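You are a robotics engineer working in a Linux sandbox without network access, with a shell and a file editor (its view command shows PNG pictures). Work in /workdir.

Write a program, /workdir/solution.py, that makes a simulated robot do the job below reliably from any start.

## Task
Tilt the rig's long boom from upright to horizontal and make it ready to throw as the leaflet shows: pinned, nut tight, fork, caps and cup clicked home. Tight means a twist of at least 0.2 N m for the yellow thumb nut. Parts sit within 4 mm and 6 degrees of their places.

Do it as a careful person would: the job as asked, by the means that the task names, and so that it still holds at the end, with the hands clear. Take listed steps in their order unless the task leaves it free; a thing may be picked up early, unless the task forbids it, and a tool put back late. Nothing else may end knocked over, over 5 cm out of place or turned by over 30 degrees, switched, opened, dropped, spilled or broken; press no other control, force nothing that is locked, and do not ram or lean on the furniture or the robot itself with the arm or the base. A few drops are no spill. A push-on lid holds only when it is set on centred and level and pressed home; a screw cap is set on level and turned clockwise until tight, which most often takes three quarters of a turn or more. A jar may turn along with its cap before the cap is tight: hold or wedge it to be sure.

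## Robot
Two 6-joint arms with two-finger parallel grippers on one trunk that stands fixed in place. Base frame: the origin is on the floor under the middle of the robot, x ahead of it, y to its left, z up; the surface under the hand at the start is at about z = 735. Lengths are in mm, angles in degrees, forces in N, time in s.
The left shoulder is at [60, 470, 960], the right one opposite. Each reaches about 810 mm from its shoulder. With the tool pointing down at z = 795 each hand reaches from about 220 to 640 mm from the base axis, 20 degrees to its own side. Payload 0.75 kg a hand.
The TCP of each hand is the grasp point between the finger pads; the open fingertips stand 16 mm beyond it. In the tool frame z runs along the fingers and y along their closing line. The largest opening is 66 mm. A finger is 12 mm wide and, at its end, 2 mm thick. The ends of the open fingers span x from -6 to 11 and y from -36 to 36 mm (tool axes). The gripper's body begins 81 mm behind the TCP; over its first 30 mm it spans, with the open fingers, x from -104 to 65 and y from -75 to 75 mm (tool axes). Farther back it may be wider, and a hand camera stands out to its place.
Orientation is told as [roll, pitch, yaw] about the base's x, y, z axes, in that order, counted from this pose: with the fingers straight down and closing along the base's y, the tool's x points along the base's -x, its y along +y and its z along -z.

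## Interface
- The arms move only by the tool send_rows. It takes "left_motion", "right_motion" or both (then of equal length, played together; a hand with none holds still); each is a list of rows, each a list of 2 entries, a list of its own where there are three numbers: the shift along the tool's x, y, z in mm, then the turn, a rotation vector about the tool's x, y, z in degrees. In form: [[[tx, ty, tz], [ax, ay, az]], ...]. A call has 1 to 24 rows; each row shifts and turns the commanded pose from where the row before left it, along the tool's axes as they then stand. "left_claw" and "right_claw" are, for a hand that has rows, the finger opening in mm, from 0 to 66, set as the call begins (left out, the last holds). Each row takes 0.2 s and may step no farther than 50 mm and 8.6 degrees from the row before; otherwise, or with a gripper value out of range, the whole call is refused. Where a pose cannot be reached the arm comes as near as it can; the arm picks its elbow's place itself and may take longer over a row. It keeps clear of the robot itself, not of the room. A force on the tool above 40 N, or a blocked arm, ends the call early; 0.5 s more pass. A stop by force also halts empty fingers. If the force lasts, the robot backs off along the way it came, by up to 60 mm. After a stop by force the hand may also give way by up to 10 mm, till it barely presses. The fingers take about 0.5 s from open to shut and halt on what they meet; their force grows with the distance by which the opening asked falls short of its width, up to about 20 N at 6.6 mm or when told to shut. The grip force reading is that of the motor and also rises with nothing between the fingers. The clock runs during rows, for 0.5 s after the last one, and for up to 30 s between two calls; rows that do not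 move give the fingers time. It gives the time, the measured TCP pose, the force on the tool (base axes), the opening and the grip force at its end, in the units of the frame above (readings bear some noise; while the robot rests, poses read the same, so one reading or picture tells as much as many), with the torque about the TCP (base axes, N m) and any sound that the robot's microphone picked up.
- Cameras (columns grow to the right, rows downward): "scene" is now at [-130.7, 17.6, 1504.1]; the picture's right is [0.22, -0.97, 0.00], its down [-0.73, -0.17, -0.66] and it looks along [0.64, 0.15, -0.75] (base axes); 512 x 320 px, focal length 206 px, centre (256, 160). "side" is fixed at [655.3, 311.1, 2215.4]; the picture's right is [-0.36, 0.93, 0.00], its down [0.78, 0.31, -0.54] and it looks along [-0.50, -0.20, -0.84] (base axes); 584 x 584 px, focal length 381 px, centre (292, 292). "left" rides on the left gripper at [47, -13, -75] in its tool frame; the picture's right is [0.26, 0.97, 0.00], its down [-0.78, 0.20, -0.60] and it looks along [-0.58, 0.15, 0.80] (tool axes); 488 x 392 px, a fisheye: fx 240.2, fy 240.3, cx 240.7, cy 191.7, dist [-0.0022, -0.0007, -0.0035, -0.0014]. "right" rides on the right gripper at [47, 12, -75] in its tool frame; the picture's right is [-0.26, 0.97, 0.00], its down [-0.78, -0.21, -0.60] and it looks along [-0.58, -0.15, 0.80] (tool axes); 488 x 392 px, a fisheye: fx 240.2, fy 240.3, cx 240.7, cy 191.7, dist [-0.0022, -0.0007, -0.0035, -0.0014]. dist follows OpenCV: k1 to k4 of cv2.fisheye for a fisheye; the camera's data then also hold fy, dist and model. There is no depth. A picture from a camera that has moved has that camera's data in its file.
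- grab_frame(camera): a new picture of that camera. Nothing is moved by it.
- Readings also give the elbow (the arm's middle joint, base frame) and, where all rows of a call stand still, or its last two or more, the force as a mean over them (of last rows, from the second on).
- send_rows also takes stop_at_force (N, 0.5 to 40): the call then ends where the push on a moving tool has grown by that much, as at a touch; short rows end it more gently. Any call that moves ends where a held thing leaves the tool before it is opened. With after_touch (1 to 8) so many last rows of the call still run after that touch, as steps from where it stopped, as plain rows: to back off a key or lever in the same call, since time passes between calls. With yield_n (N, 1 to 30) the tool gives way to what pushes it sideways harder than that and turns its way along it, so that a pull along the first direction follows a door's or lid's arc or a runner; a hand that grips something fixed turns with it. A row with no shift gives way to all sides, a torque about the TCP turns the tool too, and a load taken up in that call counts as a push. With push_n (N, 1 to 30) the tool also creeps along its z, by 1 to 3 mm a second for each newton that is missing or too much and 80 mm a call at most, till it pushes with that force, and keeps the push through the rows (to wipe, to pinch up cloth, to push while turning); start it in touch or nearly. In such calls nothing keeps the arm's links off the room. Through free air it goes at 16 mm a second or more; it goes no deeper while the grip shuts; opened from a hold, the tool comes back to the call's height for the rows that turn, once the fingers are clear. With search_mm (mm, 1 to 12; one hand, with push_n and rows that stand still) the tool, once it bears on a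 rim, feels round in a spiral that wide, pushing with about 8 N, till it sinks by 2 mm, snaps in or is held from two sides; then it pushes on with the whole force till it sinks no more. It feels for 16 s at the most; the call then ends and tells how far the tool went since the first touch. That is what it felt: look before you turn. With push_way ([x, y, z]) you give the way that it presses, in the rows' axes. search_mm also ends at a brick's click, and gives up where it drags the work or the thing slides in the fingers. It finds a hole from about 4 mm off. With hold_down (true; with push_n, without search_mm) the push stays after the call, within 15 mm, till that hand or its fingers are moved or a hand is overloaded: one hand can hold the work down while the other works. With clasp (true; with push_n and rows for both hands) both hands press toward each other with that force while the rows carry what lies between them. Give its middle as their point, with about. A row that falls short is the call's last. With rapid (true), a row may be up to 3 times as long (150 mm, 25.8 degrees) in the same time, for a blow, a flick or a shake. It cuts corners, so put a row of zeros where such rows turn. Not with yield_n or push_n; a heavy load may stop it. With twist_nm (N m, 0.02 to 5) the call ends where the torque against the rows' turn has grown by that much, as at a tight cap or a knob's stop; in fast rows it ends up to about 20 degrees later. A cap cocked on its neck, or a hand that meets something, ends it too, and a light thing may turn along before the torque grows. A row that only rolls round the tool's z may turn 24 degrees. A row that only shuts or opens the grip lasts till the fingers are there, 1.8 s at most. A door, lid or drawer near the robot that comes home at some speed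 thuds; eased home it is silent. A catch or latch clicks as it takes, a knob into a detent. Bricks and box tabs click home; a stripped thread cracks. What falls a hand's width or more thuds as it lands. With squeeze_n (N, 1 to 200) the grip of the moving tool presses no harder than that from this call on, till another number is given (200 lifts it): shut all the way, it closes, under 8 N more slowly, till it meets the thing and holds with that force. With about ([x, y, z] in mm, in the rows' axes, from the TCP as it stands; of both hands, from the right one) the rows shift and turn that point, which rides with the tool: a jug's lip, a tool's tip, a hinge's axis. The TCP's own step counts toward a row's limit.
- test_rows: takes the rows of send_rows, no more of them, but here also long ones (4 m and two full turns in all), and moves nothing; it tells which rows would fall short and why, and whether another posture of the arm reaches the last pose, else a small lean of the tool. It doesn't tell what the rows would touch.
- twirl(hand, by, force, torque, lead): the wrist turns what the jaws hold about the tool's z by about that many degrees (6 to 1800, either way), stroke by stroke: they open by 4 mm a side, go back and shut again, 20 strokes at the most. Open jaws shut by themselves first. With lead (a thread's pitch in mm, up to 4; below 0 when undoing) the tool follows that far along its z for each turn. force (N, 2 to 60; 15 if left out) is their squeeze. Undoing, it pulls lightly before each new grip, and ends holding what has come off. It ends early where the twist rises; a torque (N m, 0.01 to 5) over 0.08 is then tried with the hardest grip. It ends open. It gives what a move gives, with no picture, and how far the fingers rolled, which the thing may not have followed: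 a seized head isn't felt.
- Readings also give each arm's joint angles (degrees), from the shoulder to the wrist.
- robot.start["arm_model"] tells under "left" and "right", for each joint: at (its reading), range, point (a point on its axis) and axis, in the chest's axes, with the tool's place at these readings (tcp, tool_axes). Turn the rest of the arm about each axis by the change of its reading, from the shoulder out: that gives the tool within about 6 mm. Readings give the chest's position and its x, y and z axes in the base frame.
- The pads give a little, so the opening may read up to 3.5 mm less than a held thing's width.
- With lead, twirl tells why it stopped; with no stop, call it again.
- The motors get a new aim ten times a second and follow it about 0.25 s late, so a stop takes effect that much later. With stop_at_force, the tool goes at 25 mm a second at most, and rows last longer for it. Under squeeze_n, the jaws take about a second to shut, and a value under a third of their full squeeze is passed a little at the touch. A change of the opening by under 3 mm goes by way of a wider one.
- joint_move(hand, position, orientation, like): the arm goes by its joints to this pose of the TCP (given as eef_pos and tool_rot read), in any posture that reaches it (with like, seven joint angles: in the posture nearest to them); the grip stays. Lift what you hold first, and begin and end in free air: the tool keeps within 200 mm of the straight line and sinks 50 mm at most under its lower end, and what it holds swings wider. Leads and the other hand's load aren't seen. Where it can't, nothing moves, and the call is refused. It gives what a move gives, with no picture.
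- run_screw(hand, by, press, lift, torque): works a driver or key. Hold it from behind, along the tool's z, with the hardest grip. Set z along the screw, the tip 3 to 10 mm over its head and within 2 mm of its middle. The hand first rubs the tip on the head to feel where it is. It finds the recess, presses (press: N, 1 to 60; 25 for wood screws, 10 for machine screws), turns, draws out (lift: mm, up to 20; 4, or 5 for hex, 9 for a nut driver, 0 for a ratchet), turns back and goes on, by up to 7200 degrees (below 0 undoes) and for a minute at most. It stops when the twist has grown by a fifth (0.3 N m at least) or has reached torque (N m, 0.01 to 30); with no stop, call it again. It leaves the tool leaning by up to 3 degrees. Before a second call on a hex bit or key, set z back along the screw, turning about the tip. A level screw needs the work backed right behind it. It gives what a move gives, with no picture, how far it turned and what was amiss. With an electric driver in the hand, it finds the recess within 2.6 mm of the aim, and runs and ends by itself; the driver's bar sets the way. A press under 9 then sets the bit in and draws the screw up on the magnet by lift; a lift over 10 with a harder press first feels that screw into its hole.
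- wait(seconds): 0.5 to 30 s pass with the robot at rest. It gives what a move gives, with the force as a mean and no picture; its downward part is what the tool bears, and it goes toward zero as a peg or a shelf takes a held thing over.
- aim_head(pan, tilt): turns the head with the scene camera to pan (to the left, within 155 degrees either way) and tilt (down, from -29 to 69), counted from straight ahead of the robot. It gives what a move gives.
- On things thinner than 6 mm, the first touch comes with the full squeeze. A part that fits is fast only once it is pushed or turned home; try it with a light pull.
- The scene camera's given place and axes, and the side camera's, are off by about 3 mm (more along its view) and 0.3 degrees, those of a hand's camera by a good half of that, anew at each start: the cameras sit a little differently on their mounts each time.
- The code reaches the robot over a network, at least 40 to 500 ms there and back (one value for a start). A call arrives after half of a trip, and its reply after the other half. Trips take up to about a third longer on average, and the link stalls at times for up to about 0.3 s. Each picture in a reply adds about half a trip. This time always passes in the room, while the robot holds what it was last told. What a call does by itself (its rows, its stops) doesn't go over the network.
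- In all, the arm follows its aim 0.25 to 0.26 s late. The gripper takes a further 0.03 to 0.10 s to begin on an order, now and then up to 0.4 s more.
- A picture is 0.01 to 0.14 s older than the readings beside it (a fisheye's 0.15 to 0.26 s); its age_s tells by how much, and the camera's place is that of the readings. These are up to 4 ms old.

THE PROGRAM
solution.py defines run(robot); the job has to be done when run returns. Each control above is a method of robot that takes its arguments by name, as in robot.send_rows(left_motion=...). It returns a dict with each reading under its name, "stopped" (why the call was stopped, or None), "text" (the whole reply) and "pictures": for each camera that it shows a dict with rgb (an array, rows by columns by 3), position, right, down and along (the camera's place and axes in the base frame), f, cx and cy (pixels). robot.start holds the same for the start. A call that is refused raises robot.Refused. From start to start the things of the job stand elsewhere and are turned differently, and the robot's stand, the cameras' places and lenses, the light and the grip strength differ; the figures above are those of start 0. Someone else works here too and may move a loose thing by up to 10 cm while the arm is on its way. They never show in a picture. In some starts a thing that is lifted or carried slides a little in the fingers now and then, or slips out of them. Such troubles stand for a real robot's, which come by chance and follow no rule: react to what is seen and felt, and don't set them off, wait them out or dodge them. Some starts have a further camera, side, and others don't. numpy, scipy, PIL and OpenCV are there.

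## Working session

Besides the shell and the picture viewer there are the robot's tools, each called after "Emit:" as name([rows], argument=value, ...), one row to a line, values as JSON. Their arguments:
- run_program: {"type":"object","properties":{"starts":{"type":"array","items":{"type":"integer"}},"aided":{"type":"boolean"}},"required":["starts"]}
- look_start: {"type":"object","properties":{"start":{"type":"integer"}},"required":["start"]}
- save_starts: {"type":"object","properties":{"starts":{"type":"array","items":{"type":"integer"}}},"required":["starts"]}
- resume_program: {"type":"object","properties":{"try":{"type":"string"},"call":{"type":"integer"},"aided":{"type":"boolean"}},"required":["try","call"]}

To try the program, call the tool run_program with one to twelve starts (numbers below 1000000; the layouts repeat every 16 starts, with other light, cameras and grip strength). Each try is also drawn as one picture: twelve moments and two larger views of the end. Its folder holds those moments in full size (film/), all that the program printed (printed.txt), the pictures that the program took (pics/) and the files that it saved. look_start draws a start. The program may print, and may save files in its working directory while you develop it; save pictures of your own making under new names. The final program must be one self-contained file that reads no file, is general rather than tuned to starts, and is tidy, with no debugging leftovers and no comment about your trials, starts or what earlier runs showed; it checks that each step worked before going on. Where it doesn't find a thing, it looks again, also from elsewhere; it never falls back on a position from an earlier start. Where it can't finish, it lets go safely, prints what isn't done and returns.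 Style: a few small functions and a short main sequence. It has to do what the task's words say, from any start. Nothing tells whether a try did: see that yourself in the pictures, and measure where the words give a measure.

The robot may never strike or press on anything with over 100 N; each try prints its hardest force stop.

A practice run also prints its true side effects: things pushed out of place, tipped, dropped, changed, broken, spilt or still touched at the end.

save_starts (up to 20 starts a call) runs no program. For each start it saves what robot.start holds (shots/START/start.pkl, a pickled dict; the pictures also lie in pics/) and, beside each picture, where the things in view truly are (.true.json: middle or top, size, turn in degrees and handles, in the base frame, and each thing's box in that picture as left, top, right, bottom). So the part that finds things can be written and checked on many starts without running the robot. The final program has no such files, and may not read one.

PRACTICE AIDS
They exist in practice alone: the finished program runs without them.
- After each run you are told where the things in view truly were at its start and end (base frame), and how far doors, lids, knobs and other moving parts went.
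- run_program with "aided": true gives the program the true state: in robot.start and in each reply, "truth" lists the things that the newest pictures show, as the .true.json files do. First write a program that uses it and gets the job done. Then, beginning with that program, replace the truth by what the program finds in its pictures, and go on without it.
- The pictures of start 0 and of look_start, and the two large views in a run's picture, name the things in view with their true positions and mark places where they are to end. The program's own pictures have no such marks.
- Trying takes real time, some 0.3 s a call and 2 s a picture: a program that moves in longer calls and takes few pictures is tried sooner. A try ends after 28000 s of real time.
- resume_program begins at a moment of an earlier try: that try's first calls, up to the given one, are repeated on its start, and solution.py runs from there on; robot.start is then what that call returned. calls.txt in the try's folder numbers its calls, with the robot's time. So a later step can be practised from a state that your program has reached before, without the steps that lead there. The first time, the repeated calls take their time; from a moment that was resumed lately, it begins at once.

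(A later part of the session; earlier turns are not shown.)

```bash
cd /workdir/w/src; cat d_arm.py e_world.py
```

```text
from c_vision import *


# ---------------------------------------------------------------- the arms

LOW, HIGH = np.array([-120, -100, 17, -166, 13, -166]), np.array([120, 67, 168, 166, 122, 166])
STIFFNESS = np.array([43, 265, 227, 10, 37, 10.4])
STICK = np.array([0.12, 1.1, 0.45, 0.15, 0.18, 0.15])  # how far a joint's command leads before it moves
UPPER, CRANK, FORE, HAND = 300.0, 59.55, 300.0, 199.7
DOWN = np.diag([-1.0, 1.0, -1.0])
# The spread of an arm's errors: joint offsets, its base, the camera's mount, and what is left at one posture.
ERRORS = np.array([0.5, 0.5, 0.5, 2.4, 2, 2.6, 7, 7, 4, 0.35, 0.35, 1, 1.5, 1.5, 2.5, 0.18, 0.18, 0.18, 0.5, 0.5, 0.5, 0.15, 0.15, 0.15])


def spin(k, angles):
    """Turns about axis k, one for each angle."""
    c, s = np.cos(np.asarray(angles) * RAD), np.sin(np.asarray(angles) * RAD)
    R, i, j = np.zeros(c.shape + (3, 3)), (k + 1) % 3, (k + 2) % 3
    R[..., k, k], R[..., i, i], R[..., j, j], R[..., j, i], R[..., i, j] = 1, c, c, s, -s
    return R


def chain(shoulder, a):
    """The tool's pose at these joint angles, and a point on each joint's axis with its direction."""
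    about_z, about_y = spin(2, a), spin(1, a)
    upper = about_z[0] @ about_y[1]
    fore = upper @ about_y[2] @ about_z[3]
    R = fore @ about_y[4] @ about_z[5]
    elbow = shoulder + upper @ (CRANK, 0, UPPER)
    wrist = elbow + fore[:, 2] * FORE
    return (pose(wrist + R[:, 2] * HAND, R), np.array([shoulder, shoulder, elbow, wrist, wrist, wrist]),
            np.array([Z, upper[:, 1], upper[:, 1], fore[:, 2], fore[:, 1], R[:, 2]]))


def solve(shoulder, T):
    """The joint angles for one tool pose or many, elbow up and wrist unflipped; nan beyond the reach."""
    w = T[..., :3, 3] - T[..., :3, 2] * HAND - shoulder
    out, upper, crank = np.hypot(w[..., 0], w[..., 1]), np.hypot(UPPER, CRANK), np.arctan2(CRANK, UPPER)
    cosine = (out ** 2 + w[..., 2] ** 2 - upper ** 2 - FORE ** 2) / (2 * upper * FORE)
    bend = np.arccos(np.where(np.abs(cosine) < 1, cosine, np.nan))
    lift = np.arctan2(out, w[..., 2]) - np.arctan2(FORE * np.sin(bend), upper + FORE * np.cos(bend))
    waist = np.arctan2(w[..., 1], w[..., 0])
    M = np.swapaxes(spin(2, waist / RAD) @ spin(1, (lift + bend) / RAD), -1, -2) @ T[..., :3, :3]
    return np.stack([waist, lift - crank, bend + crank, np.arctan2(M[..., 1, 2], M[..., 0, 2]),
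                     np.arccos(np.clip(M[..., 2, 2], -1, 1)), np.arctan2(M[..., 2, 1], -M[..., 2, 0])], axis=-1) / RAD


def strain(a):
    """How awkward postures are; infinite outside the joints' ranges."""
    over = np.maximum([0, 0, 56, 0, 35, 0] - a, 0) * [0, 0, 1 / 16, 0, 1 / 14, 0]
    over += np.maximum(np.abs(a) - [80, 60, 150, 70, 110, 130], 0) / [30, 30, 20, 80, 20, 40]
    return np.where(np.all((a > LOW) & (a < HIGH), axis=-1), np.sum(over ** 2, axis=-1), np.inf)


class Trouble(Exception):
    """A step did not go as it should."""


class Arm:
    """An arm with its camera. It learns how its readings differ from the truth, and makes up for its joints' friction."""

    def __init__(self, robot, side):
        self.robot, self.side, self.sign = robot, side, -1 if side == "left" else 1
        self.shoulder = np.array([60, -470.0 * self.sign, 960])
        self.error, self.doubt = np.zeros(24), np.diag(ERRORS ** 2)
        self.way, self.trim, self.load = np.zeros(6), np.zeros((3, 6)), 0.0
        self.a = self.command = solve(self.shoulder, self.reported(robot.start))
        self.held, self.hold, self.in_hand, self.gripped = None, None, None, None
        self.sightings, self.snaps, self.adrift = 0, 0, True
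        self.body = Thing("hand", hand_shape(self.sign, 0))
        self.read(robot.start)
        self.view = View(robot.start["pictures"][side])
        self.mount = inv(self.reported(robot.start)) @ self.view.pose
        self.home = solve(self.shoulder, pose((270, -500 * self.sign, 1010), DOWN))

    def reported(self, reply):
        turned = Rotation.from_euler("xyz", reply[self.side + "_tool_rot"], degrees=True)
        return pose(reply[self.side + "_eef_pos"], turned.as_matrix() @ DOWN)

    def read(self, reply):
        self.reply, self.opening = reply, reply[self.side + "_opening"]
        self.snaps += sum(line.count("snap") - line.count("pop") for line in reply["text"].splitlines() if line.startswith("heard"))
        a, kept = solve(self.shoulder, self.reported(reply)), np.ones(24)
        kept[18:] = np.exp(-np.linalg.norm(a - self.a) / 40)
        self.a, self.error = a, self.error * kept
        self.doubt = self.doubt * np.outer(kept, kept) + np.diag((1 - kept ** 2) * ERRORS ** 2)

    def call(self, control, **options):
        try:
            self.read(getattr(self.robot, control)(**options))
        except self.robot.Refused as refusal:
            raise Trouble(f"the {self.side} arm refused: {refusal}") from refusal

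    def base(self, error):
        return shift(450, 0, TABLE) @ twist(error[6:12]) @ shift(-450, 0, -TABLE)

    def tool(self, a=None, error=None):
        """Where the tool truly is at these readings."""
        a, error = self.a if a is None else a, self.error if error is None else error
        return self.base(error) @ chain(self.shoulder, a + error[:6])[0] @ twist(error[18:])

    def lens(self, error=None):
        """The camera's pose in the tool's frame."""
        return self.mount @ twist((self.error if error is None else error)[12:18])

    def angles(self, T):
        """The readings at which the tool truly has this pose, or these poses."""
        return solve(self.shoulder, inv(self.base(self.error)) @ T @ inv(twist(self.error[18:]))) - self.error[:6]

    def learn(self, camera, terms, search, extra=()):
        """Fit the pose camera(error), and further unknowns with these spreads, to a picture; take the result into the errors.

        terms(pose) gives the fit's terms and search(spread) its starts. Returns the amount of edges found and the further unknowns.
        """
        guess = camera(self.error)
        H = slope(lambda error: small_twist(inv(guess) @ camera(error)), self.error)
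        spread = H @ self.doubt @ H.T
        weight = np.linalg.inv(block_diag(spread, *np.square(extra)))
        fits = [fit(terms(lambda x: guess @ twist(x)), weight, start, reaches) for start, reaches in search(spread)]
        x, told, share, amount = max(fits, key=lambda f: f[2] * f[3] - 0.5 * f[0] @ weight @ f[0], default=(0, 0, 0, 0))
        if share < 0.5 or amount < 40 or x @ weight @ x > 60:
            return 0.0, np.zeros(len(extra))
        gain = self.doubt @ H.T @ weight[:6, :6]
        self.error = self.error + gain @ x[:6]
        self.doubt = self.doubt - gain @ (spread - np.linalg.inv(told + weight)[:6, :6]) @ gain.T
        for _ in range(2):
            self.error = self.error + np.diag(ERRORS ** 2) @ H.T @ np.linalg.solve(
                H @ np.diag(ERRORS ** 2) @ H.T, small_twist(inv(camera(self.error)) @ guess @ twist(x)))
        return share * amount, x[6:]

    def learn_mount(self):
        """Find by the fingers' edges how the camera sits on the hand."""
        edges = finger_edges(self.opening)
        self.learn(self.lens, lambda lens: [(self.view, edges, lambda x: inv(lens(x)), lambda x: [])],
                   lambda spread: [(np.zeros(6), (14, 8, 5, 3, 2))])
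        self.aimed()

    def photo(self):
        """A picture taken at rest."""
        for _ in range(5):
            before = self.a
            self.call("wait", seconds=0.5)
            if np.abs(self.a - before).max() < 0.15:
                break
        self.view = View(self.robot.grab_frame(camera=self.side)["pictures"][self.side])
        return self.aimed()

    def aimed(self):
        """The last picture, with the camera's pose and the hand's parts as they are now believed."""
        self.view.pose, back = self.tool() @ self.lens(), inv(self.lens())
        self.view.fingers = [(finger_shape(round(self.opening)), back, 1.0)]
        if self.held:
            self.view.fingers.append((self.held.shape, back @ self.in_hand, 1.0))
        return self.view

    def bend(self, a, force):
        """How far the joints give under a force at the fingertips."""
        T, points, axes = chain(self.shoulder, a)
        return np.cross(axes, carry(T, (PAD, 0, 12)) - points) @ force / 1000 / STIFFNESS / RAD

    def lead(self, a, force):
        """How far the command must lie ahead of the joints to carry the arm, overcome friction and push with this force."""
        T, points, axes = chain(self.shoulder, a)
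        elbow, wrist, tip = (np.vstack([points[2:4], T[:3, 3]]) - self.shoulder) @ np.cross(axes[1], Z) / 1000
        sag = self.bend(a, np.add(force, Z * 9.81 * self.load)) + [0, -2.05 * (0.89 * elbow + 0.75 * wrist + 0.35 * tip), -0.35, 0, 0, 0]
        friction = np.array([0.15, 0.36 + 0.5 * abs(sag[1]), 0.42, 0.12, 0.18, 0.15])
        return sag + self.way * friction + self.trim[self.way.astype(int), range(6)]

    def rows(self, commands):
        """Rows that lead through these commands, and the command after each row."""
        rows, reached, last = [], [], self.command
        for command in commands:
            step = untwist(inv(chain(self.shoulder, last)[0]) @ chain(self.shoulder, command)[0])
            parts = int(max(np.linalg.norm(step[:3]) / 46, np.linalg.norm(step[3:]) / 8.2)) + 1
            for a in np.linspace(last, command, parts + 1)[1:]:
                step = untwist(inv(chain(self.shoulder, last)[0]) @ chain(self.shoulder, a)[0]).round(4)
                rows.append([step[:3].tolist(), step[3:].tolist()])
                reached.append(last := a)
        return rows, reached

    def send(self, commands, claw=None, **options):
        rows, reached = self.rows(commands)
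        if claw is not None:
            options[self.side + "_claw"] = float(claw)
        for first in range(0, len(rows), 24):
            self.call("send_rows", **{self.side + "_motion": rows[first:first + 24]}, **options)
            self.command = reached[first:first + 24][-1]
            if self.reply["stopped"] or "out of reach" in self.reply["text"]:
                self.command, self.adrift = self.a, True
                raise Trouble(f"the {self.side} arm stopped: {self.reply['stopped'] or 'out of reach'}")

    def follow(self, path, step=40.0, force=(0, 0, 0), rest=0, **options):
        """Move through these postures, by at most step a row; the force grows along the way."""
        stations, ways, path = [], [], [self.a] + list(path)
        if np.isnan(path).any():
            raise Trouble(f"the {self.side} arm does not reach")
        for a, b in zip(path, path[1:]):
            self.way = np.where(np.abs(b - a) > 0.025, np.sign(b - a), self.way)
            move = untwist(inv(self.tool(a)) @ self.tool(b))
            parts = int(max(np.linalg.norm(move[:3]), 5.2 * np.linalg.norm(move[3:]), 4 * np.abs(b - a).max()) / step) + 1
            stations += list(np.linspace(a, b, parts + 1)[1 if stations else 0:])
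            ways += [self.way] * (len(stations) - len(ways))
        commands = []
        for a, self.way, share in zip(stations, ways, np.linspace(0, 1, len(stations))):
            commands.append(a + self.lead(a, np.multiply(force, share)))
        self.send(commands + commands[-1:] * rest, **options)

    def line(self, T, spacing=12.0):
        """Postures along the straight line to this pose."""
        now = self.tool()
        move = untwist(inv(now) @ T)
        shares = np.linspace(0, 1, int(np.linalg.norm(move[:3]) / spacing) + 2)[1:]
        path = self.angles(np.array([now @ twist(move * share) for share in shares]))
        if not np.all((path > LOW - 5) & (path < HIGH + 5)):
            raise Trouble(f"the {self.side} arm does not reach")
        return path

    def miss(self, T, point):
        """By how much a point of the tool has still to move for the tool to have this pose."""
        return carry(T, point) - carry(self.tool(), point)

    def anchor(self):
        """In free air, give the arm a command that is known exactly."""
        a, T = self.a, chain(self.shoulder, self.a)[0]
        turned = Rotation.from_matrix(T[:3, :3] @ DOWN).as_euler("xyz", degrees=True)
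        self.call("joint_move", hand=self.side, position=T[:3, 3].tolist(), orientation=turned.tolist(), like=np.insert(a, 2, 0).tolist())
        self.command, self.adrift = a, False

    def move(self, path, step=10.0, **options):
        """Follow a path in free air, and learn from where the joints come to rest."""
        start = self.a
        self.follow(path, step, rest=2, **options)
        slot, driven = (self.way.astype(int), range(6)), (path[-1] - start) * self.way > 0.3
        self.trim[slot] = np.clip(self.trim[slot] + 0.6 * driven * (path[-1] - self.a) * (not self.adrift), -1.5, 1.5)

    def nudge(self, point, d, way, wound):
        """Shift the command, without turning it, so that a point of the tool moves by d, above all across the way.

        wound tells how much of its lead each joint has taken up, from -1 to 1; its new value is returned.
        """
        (T, points, axes), aim, before = chain(self.shoulder, self.a), chain(self.shoulder, self.command)[0], self.a
        lever, rate = np.cross(axes, carry(T, point) - points) * RAD, slope(lambda t: solve(self.shoulder, moved(aim, t)), np.zeros(3))
        best, rng = d, np.random.default_rng(0)
        for spread in (3, 1, 0.3):
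            tried = np.vstack([best, best + rng.normal(size=(400, 3)) * spread])
            lead = wound * STICK + tried @ rate.T
            off = (lead - np.clip(lead, -STICK, STICK)) @ lever - d
            off -= 0.6 * np.outer(off @ way, way)
            best = tried[(np.sum(off ** 2, 1) + 0.01 * np.sum((tried - d) ** 2, 1)).argmin()]
        self.send([solve(self.shoulder, moved(aim, best))] * 2)
        went = self.a - before
        return np.where(np.abs(went) > 0.2, np.sign(went), np.clip(wound + (rate @ best - went) / STICK, -1, 1))

    def borne(self):
        """How hard the tool is pushed upward, friction in the joints included."""
        return self.reply[self.side + "_wrist_force"][2] + 9.81 * self.load

    def glide(self, T, point, way, stages, most=7.0):
        """Slide a point of the tool along its line to pose T. Returns False if it is held back with the most force allowed.

        A stage tells how far short of T it ends, how near the line the point must be by then, and the longest step.
        """
        slack, waits, wound = 0.0, 0, 0.9 * self.way
        for short, within, pace in stages:
            while True:
                miss = self.miss(T, point)
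                ahead, aside = miss @ way - short, miss - way * (miss @ way)
                off, free = np.linalg.norm(aside), slack < 6 and self.borne() < 4.5
                waiting = off > within + 0.3 * max(ahead, 0) and ahead > -1.5 and free and waits < 8
                if ahead < 0.5 and not waiting:
                    break
                if slack > (3 if self.borne() > most else 2 * most):
                    return False
                waits += waiting
                step = 0.3 if waiting else np.clip(0.6 * ahead, 1.5, pace)
                wound = self.nudge(point, way * step + aside * 0.8 * free * min(1, 3 / max(off, 0.1)), way, wound)
                gained = (miss - self.miss(T, point)) @ way
                slack = 0.0 if gained > max(0.6 * step, 0.3) else max(slack + step - max(gained, 0), 0)
        return True

    def bear(self, force):
        """Push with this force from where the tool is."""
        self.way = np.sign(self.bend(self.a, force))
        aim = self.a + self.lead(self.a, force)
        self.send([(self.command + aim) / 2, aim, aim])

    def withdraw(self, d):
        self.follow(self.line(moved(self.tool(), d)), 8, rest=2)
from d_arm import *


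# ---------------------------------------------------------------- what stands on the table

CLEAR = 0.15  # the merit of a clear sighting
TOPS = {"fork": (111, 23), "cap": (14, 0), "cup": (9.8, 0)}  # the parts that click: the height and opening to press them at
SPECK = Shape().box((-2, 2), (-2, 2), (-2, 2), drawn=False)


class World:
    """The rig, its surroundings and the parts, as far as they have been found."""

    def __init__(self, arms):
        self.rig, self.boom = Thing("rig", rig_shape()), boom()
        self.holder, self.leaflet = Thing("holder", holder_shape()), Thing("leaflet", leaflet_shape())
        self.stand = Thing("stand", Shape().box((120, 185), (-700, 700), (760, 835), drawn=False))
        self.stand.pose = SAME
        self.parts = kit()
        self.things = self.parts + [self.boom, self.rig, self.holder, self.leaflet, self.stand] + [arm.body for arm in arms]
        self.arms, self.rng = arms, np.random.default_rng(0)
        self.tilt, self.play, self.zone, self.range = 55.0, 0.3, None, 590.0

    def set_boom(self, tilt):
        for part in self.parts[2:]:
            if part.fixed:
                part.pose = self.boom_at(tilt) @ inv(self.boom.pose) @ part.pose
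        self.tilt, self.boom.pose = tilt, self.boom_at(tilt)

    def boom_at(self, tilt):
        return self.rig.pose @ shift(z=100) @ turn(X * -tilt)

    def seat(self, part):
        """A part's pose on the rig, the way it goes in, and how far it goes from first touch to home."""
        fork, _, extension, _, _, cup = self.parts[:6]
        k = sum(other.fixed for other in self.parts if other.name == part.name and other is not part)
        host, place, length = {
            "fork": (self.rig, (0, -100, 11), 11), "pin": (fork, (-26.4, 0, 100.4), 40), "extension": (self.boom, (0, -148, 5.9), 18.4),
            "cap": (self.boom, (0, -148 - 36 * k, 16), 8.3), "cup": (extension, (0, -138.5, 10.1), 7.9), "ball": (cup, (0, 0, 40.6), 10),
            "disc": (self.boom, (0, 65, 9 + 11.9 * k), 48.2 - 11.9 * k), "nut": (self.boom, (0, 65, 44.7), 12.5)}[part.name]
        return host.pose @ pose(place), host.pose[:3, :3] @ (X if part.name == "pin" else -Z), length

    def foreseen(self, part):
        """The world as it will be when this part's turn comes."""
        later, earlier = copy.copy(self), self.parts[:self.parts.index(part)]
        later.things = [copy.copy(thing) if thing is self.boom or thing in earlier else thing for thing in self.things]
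        *later.parts, later.boom = later.things[:len(self.parts) + 1]
        later.set_boom(0)
        for other in later.parts[:len(earlier)]:
            if not other.fixed:
                other.pose, other.fixed = later.seat(other)[0], True
        return later

    def known(self, but=()):
        held = [arm.held for arm in self.arms]
        return [thing for thing in self.things if thing.pose is not None and thing not in but and thing not in held]

    def sure(self, but=()):
        return [thing for thing in self.known(but) if thing.fixed or thing.merit > 0.02]

    def taken(self, part, T):
        """Whether another part of its kind is at this pose already."""
        return any(other.name == part.name and np.linalg.norm(other.middle() - carry(T, part.shape.middle)) < part.shape.size
                   for other in self.known([part]))

    def loose(self):
        return [part for part in self.parts if not part.fixed and all(part is not arm.held for arm in self.arms)]

    def unsnapped(self):
        """How many of the parts on the rig that click home have not been heard to, or have been heard to pop out."""
        return sum(part.fixed and part.name in TOPS for part in self.parts) - sum(arm.snaps for arm in self.arms)

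    def ceiling(self):
        """How high the table counts: as high as the fork while that has not been seen clearly."""
        return TABLE + max([0] + [100 for part in self.loose() if part.name == "fork" and part.merit < CLEAR])

    def blockers(self, camera, point, size, but=()):
        """The things that may hide what lies within size of a point, with their poses in the camera's frame."""
        eye, back = camera[:3, 3], inv(camera)
        sight = np.linspace(eye, point, 30)
        spare = size + np.linalg.norm(point - eye) / 58
        return [(thing.shape, back @ thing.pose, -0.3) for thing in self.sure(but)
                if thing.shape.gap(carry(inv(thing.pose), sight)).min() < spare]

    def gap(self, shape, T, but=(), enough=25.0, table=True):
        """How far a shape at pose T is from the table and the things on it."""
        least, middle = min(enough, (shape.points @ T[2, :3]).min() + T[2, 3] - TABLE if table else enough), carry(T, shape.middle)
        for thing in self.known(but):
            if np.linalg.norm(thing.middle() - middle) < shape.size + thing.shape.size + least:
                least = min(least, apart(shape, thing.shape, inv(T) @ thing.pose, max(least, 0)))
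        return least

    def room(self, arm, a, opening, but=(), enough=25.0, table=True):
        """How far the arm at this posture, with what it holds, is from everything else."""
        T, joints, hand = arm.tool(a), chain(arm.shoulder, a)[1], hand_shape(arm.sign, round(opening))
        least = self.gap(hand, T, but, enough, False)
        if table:
            least = min(least, (hand.points @ T[2, :3]).min() + T[2, 3] - self.ceiling())
        if arm.held and arm.held not in but:
            least = self.gap(arm.held.shape, T @ arm.in_hand, but, least, table)
        fore = np.linspace(joints[2], joints[3], 10)
        tall = [thing.shape.gap(carry(inv(thing.pose), fore)).min() - 38 for thing in self.known(but) if thing.shape.size > 100]
        return min([least] + tall)

    def ground(self, point):
        """The height of what bears a thing at this place."""
        on = [thing.shape.gap(carry(inv(thing.pose), [[*point[:2], TABLE + 4]]))[0] < 0
              for thing in (self.rig, self.holder) if thing.pose is not None]
        return TABLE + 8 * any(on)

    def in_zone(self, points, margin=0.0):
        """Which points lie over the working part of the table."""
        return (points[..., :2] @ self.zone[:, :2].T + self.zone[:, 2]).max(axis=-1) < -margin


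def clear(world, arm, path, opening, margin):
    """Whether the arm keeps this margin along a path; near its ends, what the ends leave."""
    ends = [min(margin, world.room(arm, a, opening) - 2) for a in (path[0], path[-1])]
    stations = []
    for a, b in zip(path, path[1:]):
        stations += list(np.linspace(a, b, int(np.abs(b - a) @ [9, 9, 7, 3, 4, 2] / 16) + 2)[1:])
    for k in np.random.default_rng(0).permutation(len(stations)):
        need = min(margin, ends[0] + 2 * k, ends[1] + 2 * (len(stations) - 1 - k))
        if world.room(arm, stations[k], opening, enough=need + 1) < need:
            return False
    return True


def route(world, arm, goal, opening):
    """Postures that lead to the goal through free air."""
    rng, start = np.random.default_rng(1), arm.a
    raised = [[a] + [arm.angles(moved(T, d)) for d in (Z * 50, Z * 110, Z * 180, (-70, 0, 50), (-110, 0, 130), -50 * T[:3, 2])]
              for a, T in ((start, arm.tool()), (goal, arm.tool(goal)))]
    paths = [[start, a, b, goal] for a in raised[0] for b in raised[1]]
    for _ in range(150):
        a, b = (ends[rng.integers(7)] for ends in raised)
        paths.append([start, a, a + (b - a) * rng.random(6) + rng.normal(size=6) * [12, 14, 14, 15, 15, 15] - [0, 15, 0, 0, 0, 0], b, goal])
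    paths = [np.array(path) for path in paths if np.all(np.isfinite(strain(np.array([a for a in path if a is not start]))))]
    paths.sort(key=lambda path: np.sum(np.linalg.norm(np.diff(path, axis=0) * [2, 2, 2, 1, 1, 0.7], axis=1)))
    for margin, path in itertools.product((24, 12), paths):
        path = path[np.r_[True, np.abs(np.diff(path, axis=0)).max(axis=1) > 0]]
        if len(path) > 1 and clear(world, arm, path, opening, margin):
            return path[1:]
    raise Trouble(f"no free way for the {arm.side} arm")
```

```bash
cd /workdir/w/src; cat f_see.py g_plan.py
```

```text
from e_world import *


# ---------------------------------------------------------------- finding things in pictures

def table_grid(step):
    x, y = np.mgrid[170:800:step, -750:750:step]
    return np.dstack([x, y, np.full(x.shape, TABLE)])


def find_fixtures(world, view):
    """Find the table's top, the rig, the leaflet and the wooden holder in a picture from the head."""
    grid = table_grid(5)
    wood = sample(view.odd(), view.pixels(grid)) < 0.5
    _, patches, sizes, _ = cv2.connectedComponentsWithStats(cv2.erode(wood.astype(np.uint8), np.ones((3, 3), np.uint8)))
    if len(sizes) < 2 or sizes[1:, 4].max() < 4000:
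        return False
    world.zone = ConvexHull(grid[patches == 1 + sizes[1:, 4].argmax()][:, :2]).equations
    spots = table_grid(10).reshape(-1, 3)
    spots = spots[world.in_zone(spots, 40) & (np.abs(spots[:, 1]) < 450) & (spots[:, 0] < 700)]
    share, rig = sweep(view, [(world.rig.shape, SAME), (world.boom.shape, shift(z=100) @ turn(X * -world.tilt))], spots, range(-90, 91, 6))
    if share < 0.6:
        return False
    world.rig.pose, heading = rig, untwist(rig)[5]
    world.set_boom(world.tilt)
    spots = table_grid(7).reshape(-1, 3)
    spots, local = spots[world.in_zone(spots)], carry(inv(rig), spots[world.in_zone(spots)])
    plain = copy.copy(view)
    plain.smooth = np.dstack([view.odd() * 150 + 50] * 3)
    for thing, picture, where, least in ((world.leaflet, plain, (local[:, 0] > 40) & (np.abs(local[:, 1]) < 400), 0.5),
                                         (world.holder, view, (local[:, 0] < 100) & (np.abs(local[:, 1] + 400) < 170), 0.45)):
        share, T = sweep(picture, [(thing.shape, SAME)], spots[where], heading + np.arange(-40, 41, 4))
        thing.pose = T if share > least else None
    return True


def cover(view, image, body, places):
    """The mean of the image over a body's points, for each place: a point and a turn about the upright."""
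    points = body @ np.swapaxes(spin(2, places[:, 3]), 1, 2) + places[:, None, :3]
    return sample(image, view.pixels(points)).mean(axis=1)


def guesses(world, view, part, seed):
    """Poses in which the part covers the seed, and as much of its colour as it can."""
    rng, found, pixel = np.random.default_rng(0), [], view.pixels(seed)
    image = cv2.GaussianBlur(np.where(view.free, view.tint(part.shape.colour), np.float32(0.5)), (0, 0), 0.8)
    grounds = {world.ground(seed + d) for d in (0, 20 * X, -20 * X, -50 * X, 20 * Y, -20 * Y)}
    for rest, ground in itertools.product(part.rests, grounds):
        body, spins = carry(rest, part.shape.inner), part.round and abs(rest[2, 2]) > 0.9
        yaws = np.zeros(1) if spins else np.arange(0, 360, min(20, 500 / part.shape.size))
        places = view.on_level(pixel, ground + body[:, 2:]) - body @ np.swapaxes(spin(2, yaws), 1, 2)
        places = np.c_[places.reshape(-1, 3), np.repeat(yaws, len(body))]
        for k in peaks(cover(view, image, body, places), places / [40, 40, 1, 60], 1 if spins else 3):
            place = places[k]
            for spread in (4, 2, 1):
                tried = place + rng.normal(size=(60, 4)) * spread * [1, 1, 0, 0 if spins else 50 / part.shape.size]
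                scores = cover(view, image, body, tried)
                place = tried[np.argsort(-scores)[:5]].mean(axis=0)
            T = pose(place[:3]) @ turn(Z * place[3]) @ rest
            if world.ground(carry(T, part.shape.middle)) == ground:
                found.append((scores.max(), T))
    best = max([score for score, _ in found], default=0)
    return [T for score, T in found if score > max(0.75 * best, 0.42)]


def sharpness(view, point):
    """Pixels to the millimetre."""
    return view.focal[0] / np.linalg.norm(point - view.pose[:3, 3])


def judge(view, shape, T, blockers):
    """How well the picture bears out a shape at this pose in colour and edges, how much of it shows, and the edges it explains."""
    local, scale, tint = inv(view.pose) @ T, sharpness(view, carry(T, shape.middle)), view.tint(shape.colour)
    trace, inner = Trace(view, shape, local, blockers, 2), carry(local, shape.inner)
    rim, inner = trace.weight * (trace.kind == 1), inner[view.open_to(inner, blockers)]
    if rim.sum() < 1 or len(inner) < 5:
        return 0.0, 0.0, 0.0
    spill = rim @ sample(tint, [trace.pixels + trace.normal * np.clip(4 * scale, 2, 7)])[0] / rim.sum()
    colour = sample(tint, [view.project(inner)]).mean() - 0.8 * spill
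    colour, share = np.clip(colour / 0.8, 0, 1), trace.share(local)
    return colour * share / 0.75, trace.shown, colour * (share - 0.3) * trace.weight.sum()


def refine(world, view, part, T):
    """The judgement of the pose near this one that best fits the picture's edges, and that pose."""
    middle, back = carry(T, part.shape.middle), inv(view.pose)
    blockers = world.blockers(view.pose, middle, part.shape.size, [part])
    reach = round(np.clip(4 * sharpness(view, middle), 2, 8))
    x = fit([(view, part.shape, lambda x: back @ on_table(T, x), lambda x: blockers)], (4, 4, 8), reaches=(reach, 2))[0]
    return (*judge(view, part.shape, on_table(T, x), blockers), on_table(T, x))


def best_merit(view, point):
    return np.interp(sharpness(view, point), (0, 0.3, 1.2), (0, 0.1, 1))


def sighting(world, view, part, starts):
    """The merit of the best fit from these poses, which is 0 if the picture bears out none, and its pose."""
    fits = [refine(world, view, part, T) for T in starts]
    fits = [(explained * (1 if T[2, 2] > 0.9 else 0.87), quality, shown, T) for quality, shown, explained, T in fits if quality > 0.4 and shown > 0.35
            and world.gap(part.shape, moved(T, 2 * Z), [other for other in world.loose() if other is part or other.merit < CLEAR], 0) > -4]
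    _, quality, shown, T = max(fits, key=lambda one: one[0], default=(0, 0, 0, SAME))
    return min(quality, 1) ** 2 * shown * best_merit(view, T[:3, 3]), T


def seeds(world, view, part):
    """Places on the table where a patch of a part's colour and breadth stands out, the clearest first."""
    grid, blur = table_grid(2) + 7 * Z, 0.17 * min(np.sort(part.shape.high - part.shape.low)[1], 40)
    top = sample(np.pad(view.tint(part.shape.colour) * view.free, 1), view.pixels(grid) + 1)
    patch = cv2.GaussianBlur(top, (0, 0), blur / 1.4) - 0.8 * cv2.GaussianBlur(top, (0, 0), blur * 2.5)
    tops = (patch > 0.15) & (patch == cv2.dilate(patch, np.ones((7, 7), np.uint8)))
    found, back = grid[tops][np.argsort(-patch[tops])], inv(view.pose)
    found = found[world.in_zone(found, -10) & (np.linalg.norm(found - world.rig.pose[:3, 3], axis=1) < world.range)]
    return found[view.open_to(carry(back, found + 3 * unit(view.pose[:3, 3] - found)),
                              [(thing.shape, back @ thing.pose, 1) for thing in world.sure([part])])]


def track(world, view, part, afresh):
    """Whether a part shows where it was. Its pose is bettered, or forgotten if it is plainly gone."""
    middle = part.middle()
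    shown = Trace(view, part.shape, inv(view.pose) @ part.pose, world.blockers(view.pose, middle, part.shape.size, [part]), 0).shown
    if shown < 0.35 or (best_merit(view, middle) * shown < 0.6 * part.merit and not afresh):
        return False
    merit, T = sighting(world, view, part, [part.pose])
    if afresh or merit == 0 or part.merit < 0.5 * best_merit(view, middle) * shown:
        merit, T = sighting(world, view, part, [part.pose] + guesses(world, view, part, middle))
    if merit > 0.7 * part.merit or (merit > CLEAR and (afresh or np.linalg.norm(T[:3, 3] - part.pose[:3, 3]) > 6)):
        part.pose, part.merit = T, merit
    elif merit == 0 and shown > 0.65 and sharpness(view, middle) > 0.6:
        part.lose()
    return merit > 0


def notice(world, view, parts, afresh=None):
    """Bring the places of these loose parts up to date, and look for those that are missing. Returns those that show."""
    shown = [part for part in parts if part.pose is not None and track(world, view, part, part is afresh)]
    for part in sorted(parts, key=lambda part: (part.shape.colour in (BLACK, WHITE, GREY), -part.shape.size, part.merit)):
        if part in shown or part.merit >= CLEAR:
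            continue
        tried = []
        for seed in seeds(world, view, part):
            if len(tried) < 4 and all(np.linalg.norm(seed - other) > 0.6 * part.shape.size for other in tried):
                tried.append(seed)
                merit, T = sighting(world, view, part, guesses(world, view, part, seed))
                if merit > part.merit and not world.taken(part, T):
                    part.pose, part.merit = T, merit
                    shown.append(part)
                if part.merit > 0.5 * best_merit(view, seed):
                    break
    return shown


def locate(world, arm):
    """Correct the arm's errors, and the boom's tilt, by what its camera shows of the rig."""
    view, guess = arm.view, arm.view.pose
    places = {world.rig: lambda x: world.rig.pose, world.boom: lambda x: world.boom_at(world.tilt + x[6])}

    def terms(camera):
        def term(thing):
            near = world.sure([thing, world.leaflet, world.stand])
            return view, thing.shape, lambda x: inv(camera(x)) @ places[thing](x), lambda x: [
                (other.shape, inv(camera(x)) @ other.pose, 1.0) for other in near]
        return [term(thing) for thing in places]

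    def search(spread):
        far = np.linalg.norm(world.rig.middle() - guess[:3, 3])
        limit = 2 * np.sqrt(np.trace(spread[3:, 3:]) + np.trace(spread[:3, :3]) / (far * RAD) ** 2)
        local = [inv(guess) @ thing.pose for thing in places]
        traces = [Trace(view, thing.shape, T, reach=0) for thing, T in zip(places, local)]
        if sum(trace.weight.sum() for trace in traces) < 40:
            return []
        turns = swings(view, traces, local, min(limit, 8), 4 if limit > 4 else 1) if limit > 2 else []
        return [(np.r_[0, 0, 0, swing, 0], (8, 5, 3, 2)) for swing in turns] + [(np.zeros(7), (6, 3, 2))]

    amount, (change,) = arm.learn(lambda error: arm.tool(error=error) @ arm.lens(error), terms, search, [world.play])
    world.set_boom(world.tilt + change)
    arm.sightings += amount > 150
    arm.aimed()
    return amount


def look(world, arm, parts=(), afresh=None):
    """Take a picture with the hand's camera and learn from it. Returns those of the loose parts that show."""
    view = arm.photo()
    locate(world, arm)
    return notice(world, view, parts, afresh)


def outlook(world, arm, a, points):
    """How sharply the camera would show each point from this posture."""
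    view = copy.copy(arm.view)
    view.pose = arm.tool(a) @ arm.lens()
    back, rays = inv(view.pose), view.pose[:3, 3] - points
    far = np.linalg.norm(rays, axis=1)
    seen = view.open_to(carry(back, points + 6 * unit(rays)), [(thing.shape, back @ thing.pose, 0) for thing in world.known() if thing.fixed])
    return seen * view.focal[0] / far * np.clip(rays[:, 2] / far / 0.6, 0.2, 1)


def vantage(world, arm, points, weights, distance):
    """A posture, well clear of everything, from which the camera shows the most of these points, and its worth."""
    rng, n = world.rng, 500
    targets = points[rng.choice(len(points), n, p=weights / weights.sum())]
    heading = np.arctan2(*(targets - arm.shoulder)[:, 1::-1].T) / RAD + rng.normal(size=n) * 35
    R = spin(2, heading) @ spin(1, -rng.uniform(-15, 45, n)) @ DOWN @ spin(2, rng.normal(size=n) * 35)
    sight = unit(np.c_[rng.uniform(-0.45, 0.45, n), rng.uniform(-0.65, -0.1, n), np.ones(n)]) * distance * rng.uniform(0.8, 1.6, (n, 1))
    T = np.tile(np.eye(4), (n, 1, 1))
    T[:, :3, :3], T[:, :3, 3] = R, targets - np.einsum("nij,nj->ni", R, carry(arm.lens(), sight))
    postures = arm.angles(T)
    postures = postures[(strain(postures) < 2) & (T[:, 2, 3] > world.ceiling() + 50)][:130]
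    marks = carry(world.rig.pose, world.rig.shape.points[::25])
    worths = []
    for a in postures:
        sharp = np.minimum(outlook(world, arm, a, np.vstack([points, marks])) * distance / arm.view.focal[0], 1)
        worth = sharp[:len(points)] ** 2 @ weights / weights.sum() * (0.6 + 0.4 * min(2 * sharp[len(points):].mean(), 1))
        worths.append(worth * np.exp(-0.1 * strain(a) - np.linalg.norm(a - arm.a) / 700))
    for k in np.argsort(worths)[::-1]:
        if world.room(arm, postures[k], 66, enough=40) >= 35:
            return postures[k], worths[k]
    return None, 0.0


def go(world, arm, goal, claw=None):
    """Take the arm through free air to a posture, after the other arm has made way."""
    for other in world.arms:
        if other is not arm and other.body.pose is None:
            park(world, other)
    travel(world, arm, goal, claw)


def travel(world, arm, goal, claw=None):
    path = route(world, arm, goal, max(arm.opening, claw or 0))
    arm.move(path, 25 if arm.held else 36, claw=claw)
    if arm.adrift:
        arm.anchor()


def park(world, arm):
    if np.abs(arm.a - arm.home).max() > 6:
        travel(world, arm, arm.home)


def survey(world, parts, near=None, merit=CLEAR, looks=12):
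    """Look round the table, first near this place, till these parts have shown clearly."""
    if all(part.merit >= merit for part in parts):
        return
    points = table_grid(30).reshape(-1, 3) + 12 * Z
    points = points[world.in_zone(points, 5) & (np.linalg.norm(points - world.rig.pose[:3, 3], axis=1) < world.range)]
    points = points[[world.gap(SPECK, pose(point), world.loose(), 0) >= 0 for point in points]]
    unseen = np.exp(-np.linalg.norm(points - (world.rig.middle() if near is None else near), axis=1) / (400 if near is None else 100))
    for _ in range(looks):
        missing = [part for part in parts if part.merit < merit]
        if not missing:
            return
        hints = np.array([part.middle() for part in missing if part.pose is not None]).reshape(-1, 3)
        weights = np.r_[unseen / unseen.sum() * (len(missing) - len(hints) + 0.1), np.ones(len(hints))]
        choices = [(*vantage(world, arm, np.vstack([points, hints]), weights, 230), arm) for arm in world.arms if not arm.held]
        goal, worth, arm = max(choices, key=lambda one: one[1] * (1 if np.abs(one[2].a - one[2].home).max() < 6 else 1.3))
        if worth > 0:
            go(world, arm, goal, 66)
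            look(world, arm, world.loose())
            unseen *= 1 - 0.9 * np.minimum(outlook(world, arm, arm.a, points) / 0.8, 1) ** 2


def begin(robot):
    """Clear the head's view, find the rig and the parts, and let each arm learn its errors."""
    world = World([Arm(robot, side) for side in ("left", "right")])
    for arm in world.arms:
        arm.learn_mount()
        arm.anchor()
        T = arm.tool()
        arm.follow([arm.angles(pose((240, T[1, 3] - 60 * arm.sign, max(T[2, 3], 1010)), T[:3, :3])), arm.home])
    for pan, tilt in ((0, 52), (12, 46), (-12, 58)):
        robot.aim_head(pan=pan, tilt=tilt)
        view = View(robot.grab_frame(camera="scene")["pictures"]["scene"])
        if find_fixtures(world, view):
            break
    else:
        raise Trouble("the rig is not to be seen")
    notice(world, view, world.parts)
    marks = carry(world.rig.pose, world.rig.shape.points[::12])
    for arm in world.arms:
        for _ in range(5):
            goal, worth = vantage(world, arm, marks, np.ones(len(marks)), 230)
            if worth > 0:
                go(world, arm, goal, 66)
                look(world, arm, world.loose())
            if arm.sightings >= 2:
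                break
    survey(world, world.parts)
    return world
from f_see import *


# ---------------------------------------------------------------- choosing how to hold a part

def gape(width):
    """The opening with which the fingers come to a part."""
    return min(width + 20, 66)


class Site:
    """The postures in which an arm can hold a part at a pose, by hold and twin, and what each costs.

    The part leaves or comes by the shift out; the open hand goes along its fingers. The camera should show the marks.
    """

    def __init__(self, world, arm, part, T, out=Z * 30, spare=20, marks=None):
        self.world, self.arm, self.part, self.pose, self.out, self.marks = world, arm, part, T, out, marks
        self.openings = np.minimum(part.holds[1] + spare, 66)
        self.tools = T @ part.twins @ part.holds[0][:, None]
        self.postures = arm.angles(self.tools)
        corners = hand_shape(arm.sign, round(self.openings.max())).points
        low = (self.tools[..., 2, :3] @ corners[ConvexHull(corners).vertices].T).min(axis=-1) + self.tools[..., 2, 3]
        self.costs = np.where(low > TABLE + 1.2, strain(self.postures), np.inf)
        self.checked = np.zeros(self.costs.shape, bool)

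    def confirm(self, hold):
        """Whether the cheapest posture for this hold has been checked for room already; if not, it is now."""
        k = hold, self.costs[hold].argmin()
        if self.checked[k]:
            return True
        T, cost = self.tools[k], 0.0
        for tool, wanted in ((T, 7), (moved(T, self.out), 7), (T @ shift(z=-20), 7), (T @ shift(z=-45), 12)):
            a = self.arm.angles(tool)
            room = self.world.room(self.arm, a, self.openings[hold], [self.part], 13, table=False) if np.isfinite(strain(a)) else -1
            cost = max(cost, (max(wanted - room, 0) / 4) ** 2 + 0.3 * strain(a)) if room > 0.8 else np.inf
            if cost == np.inf:
                break
        if self.marks is not None and cost < np.inf:
            cost += max(1.5 - 5 * outlook(self.world, self.arm, self.arm.angles(moved(T, self.out)), self.marks).mean(), 0)
        self.costs[k] += cost
        self.checked[k] = True
        return False

    def tool(self, hold):
        return self.tools[hold, self.costs[hold].argmin()]


def common_hold(part, sites, worst=12.0, extra=0.0):
    """The cheapest hold that serves at all these sites, and its cost."""
    while True:
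        costs = part.holds[2] + extra + sum(site.costs.min(axis=1) for site in sites)
        hold = costs.argmin()
        if costs[hold] > worst:
            return None, np.inf
        if all(site.confirm(hold) for site in sites):
            return hold, costs[hold]


def seat_sites(world, part):
    (seat, way, length), marks = world.seat(part), carry(world.rig.pose, world.rig.shape.points[::25])
    return [Site(world, arm, part, seat, -way * (length + 24), 10, marks) for arm in world.arms]


def leanings(part):
    """The cost of each hold at the seat: the camera should look along the way in, and the nut is turned by the wrist."""
    tools = part.holds[0]
    sight = unit(part.nose - (tools @ (47, 0, -75, 1))[:, :3])
    askew = 1 - sight[:, 0 if part.name == "pin" else 2] ** 2
    return askew * (0.6 if part.name in ("fork", "pin", "ball") else 2) + (1 + tools[:, 2, 2]) * {"nut": 200, "disc": 3}.get(part.name, 1)


def direct(part, T, seats, worst=12.0):
    """The best way to take a part from pose T to one of its seat's sites: the cost, the hold and the two sites."""
    plans = []
    for seat in seats:
        start = Site(seat.world, seat.arm, part, T)
        hold, cost = common_hold(part, (start, seat), worst, leanings(part))
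        plans.append((cost, hold, start, seat))
        worst = min(worst, cost)
    return min(plans, key=lambda plan: plan[0])


def bare_spots(world, part):
    """Poses on bare table, in front of the rig and clear of everything, at which a part might be set down."""
    points = table_grid(15).reshape(-1, 3)
    local = carry(inv(world.rig.pose), points)
    points = points[world.in_zone(points, 55) & (local[:, 0] < -80) & (local[:, 1] > -450) & (np.abs(points[:, 1]) < 330)]
    for point in world.rng.permutation(np.vstack([points, points])):
        rest = part.rests[0 if world.rng.random() < 0.7 else world.rng.integers(len(part.rests))]
        T = turn(Z * world.rng.uniform(0, 360)) @ rest
        T = moved(T, point - carry(T, part.shape.middle) * [1, 1, 0])
        if world.in_zone(carry(T, part.shape.points), 25).all() and world.gap(part.shape, T, [part], 35, table=False) >= 30:
            yield T


def relay(world, part, seats):
    """The best way to set a part down where a hand can take it on to its seat: the cost in all, the hold and the two sites."""
    starts, best = [Site(world, arm, part, part.pose) for arm in world.arms], (np.inf, None, None, None)
    for T in itertools.islice(bare_spots(world, part), 40):
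        for start in starts:
            goal = Site(world, start.arm, part, T, spare=12)
            hold, cost = common_hold(part, (start, goal), min(best[0], 12))
            if hold is not None:
                cost += min(direct(part, T, seats, min(best[0] - cost, 12))[0], 20) + (T[2, 2] < 0.9)
                best = min(best, (cost, hold, start, goal), key=lambda plan: plan[0])
    return best
```

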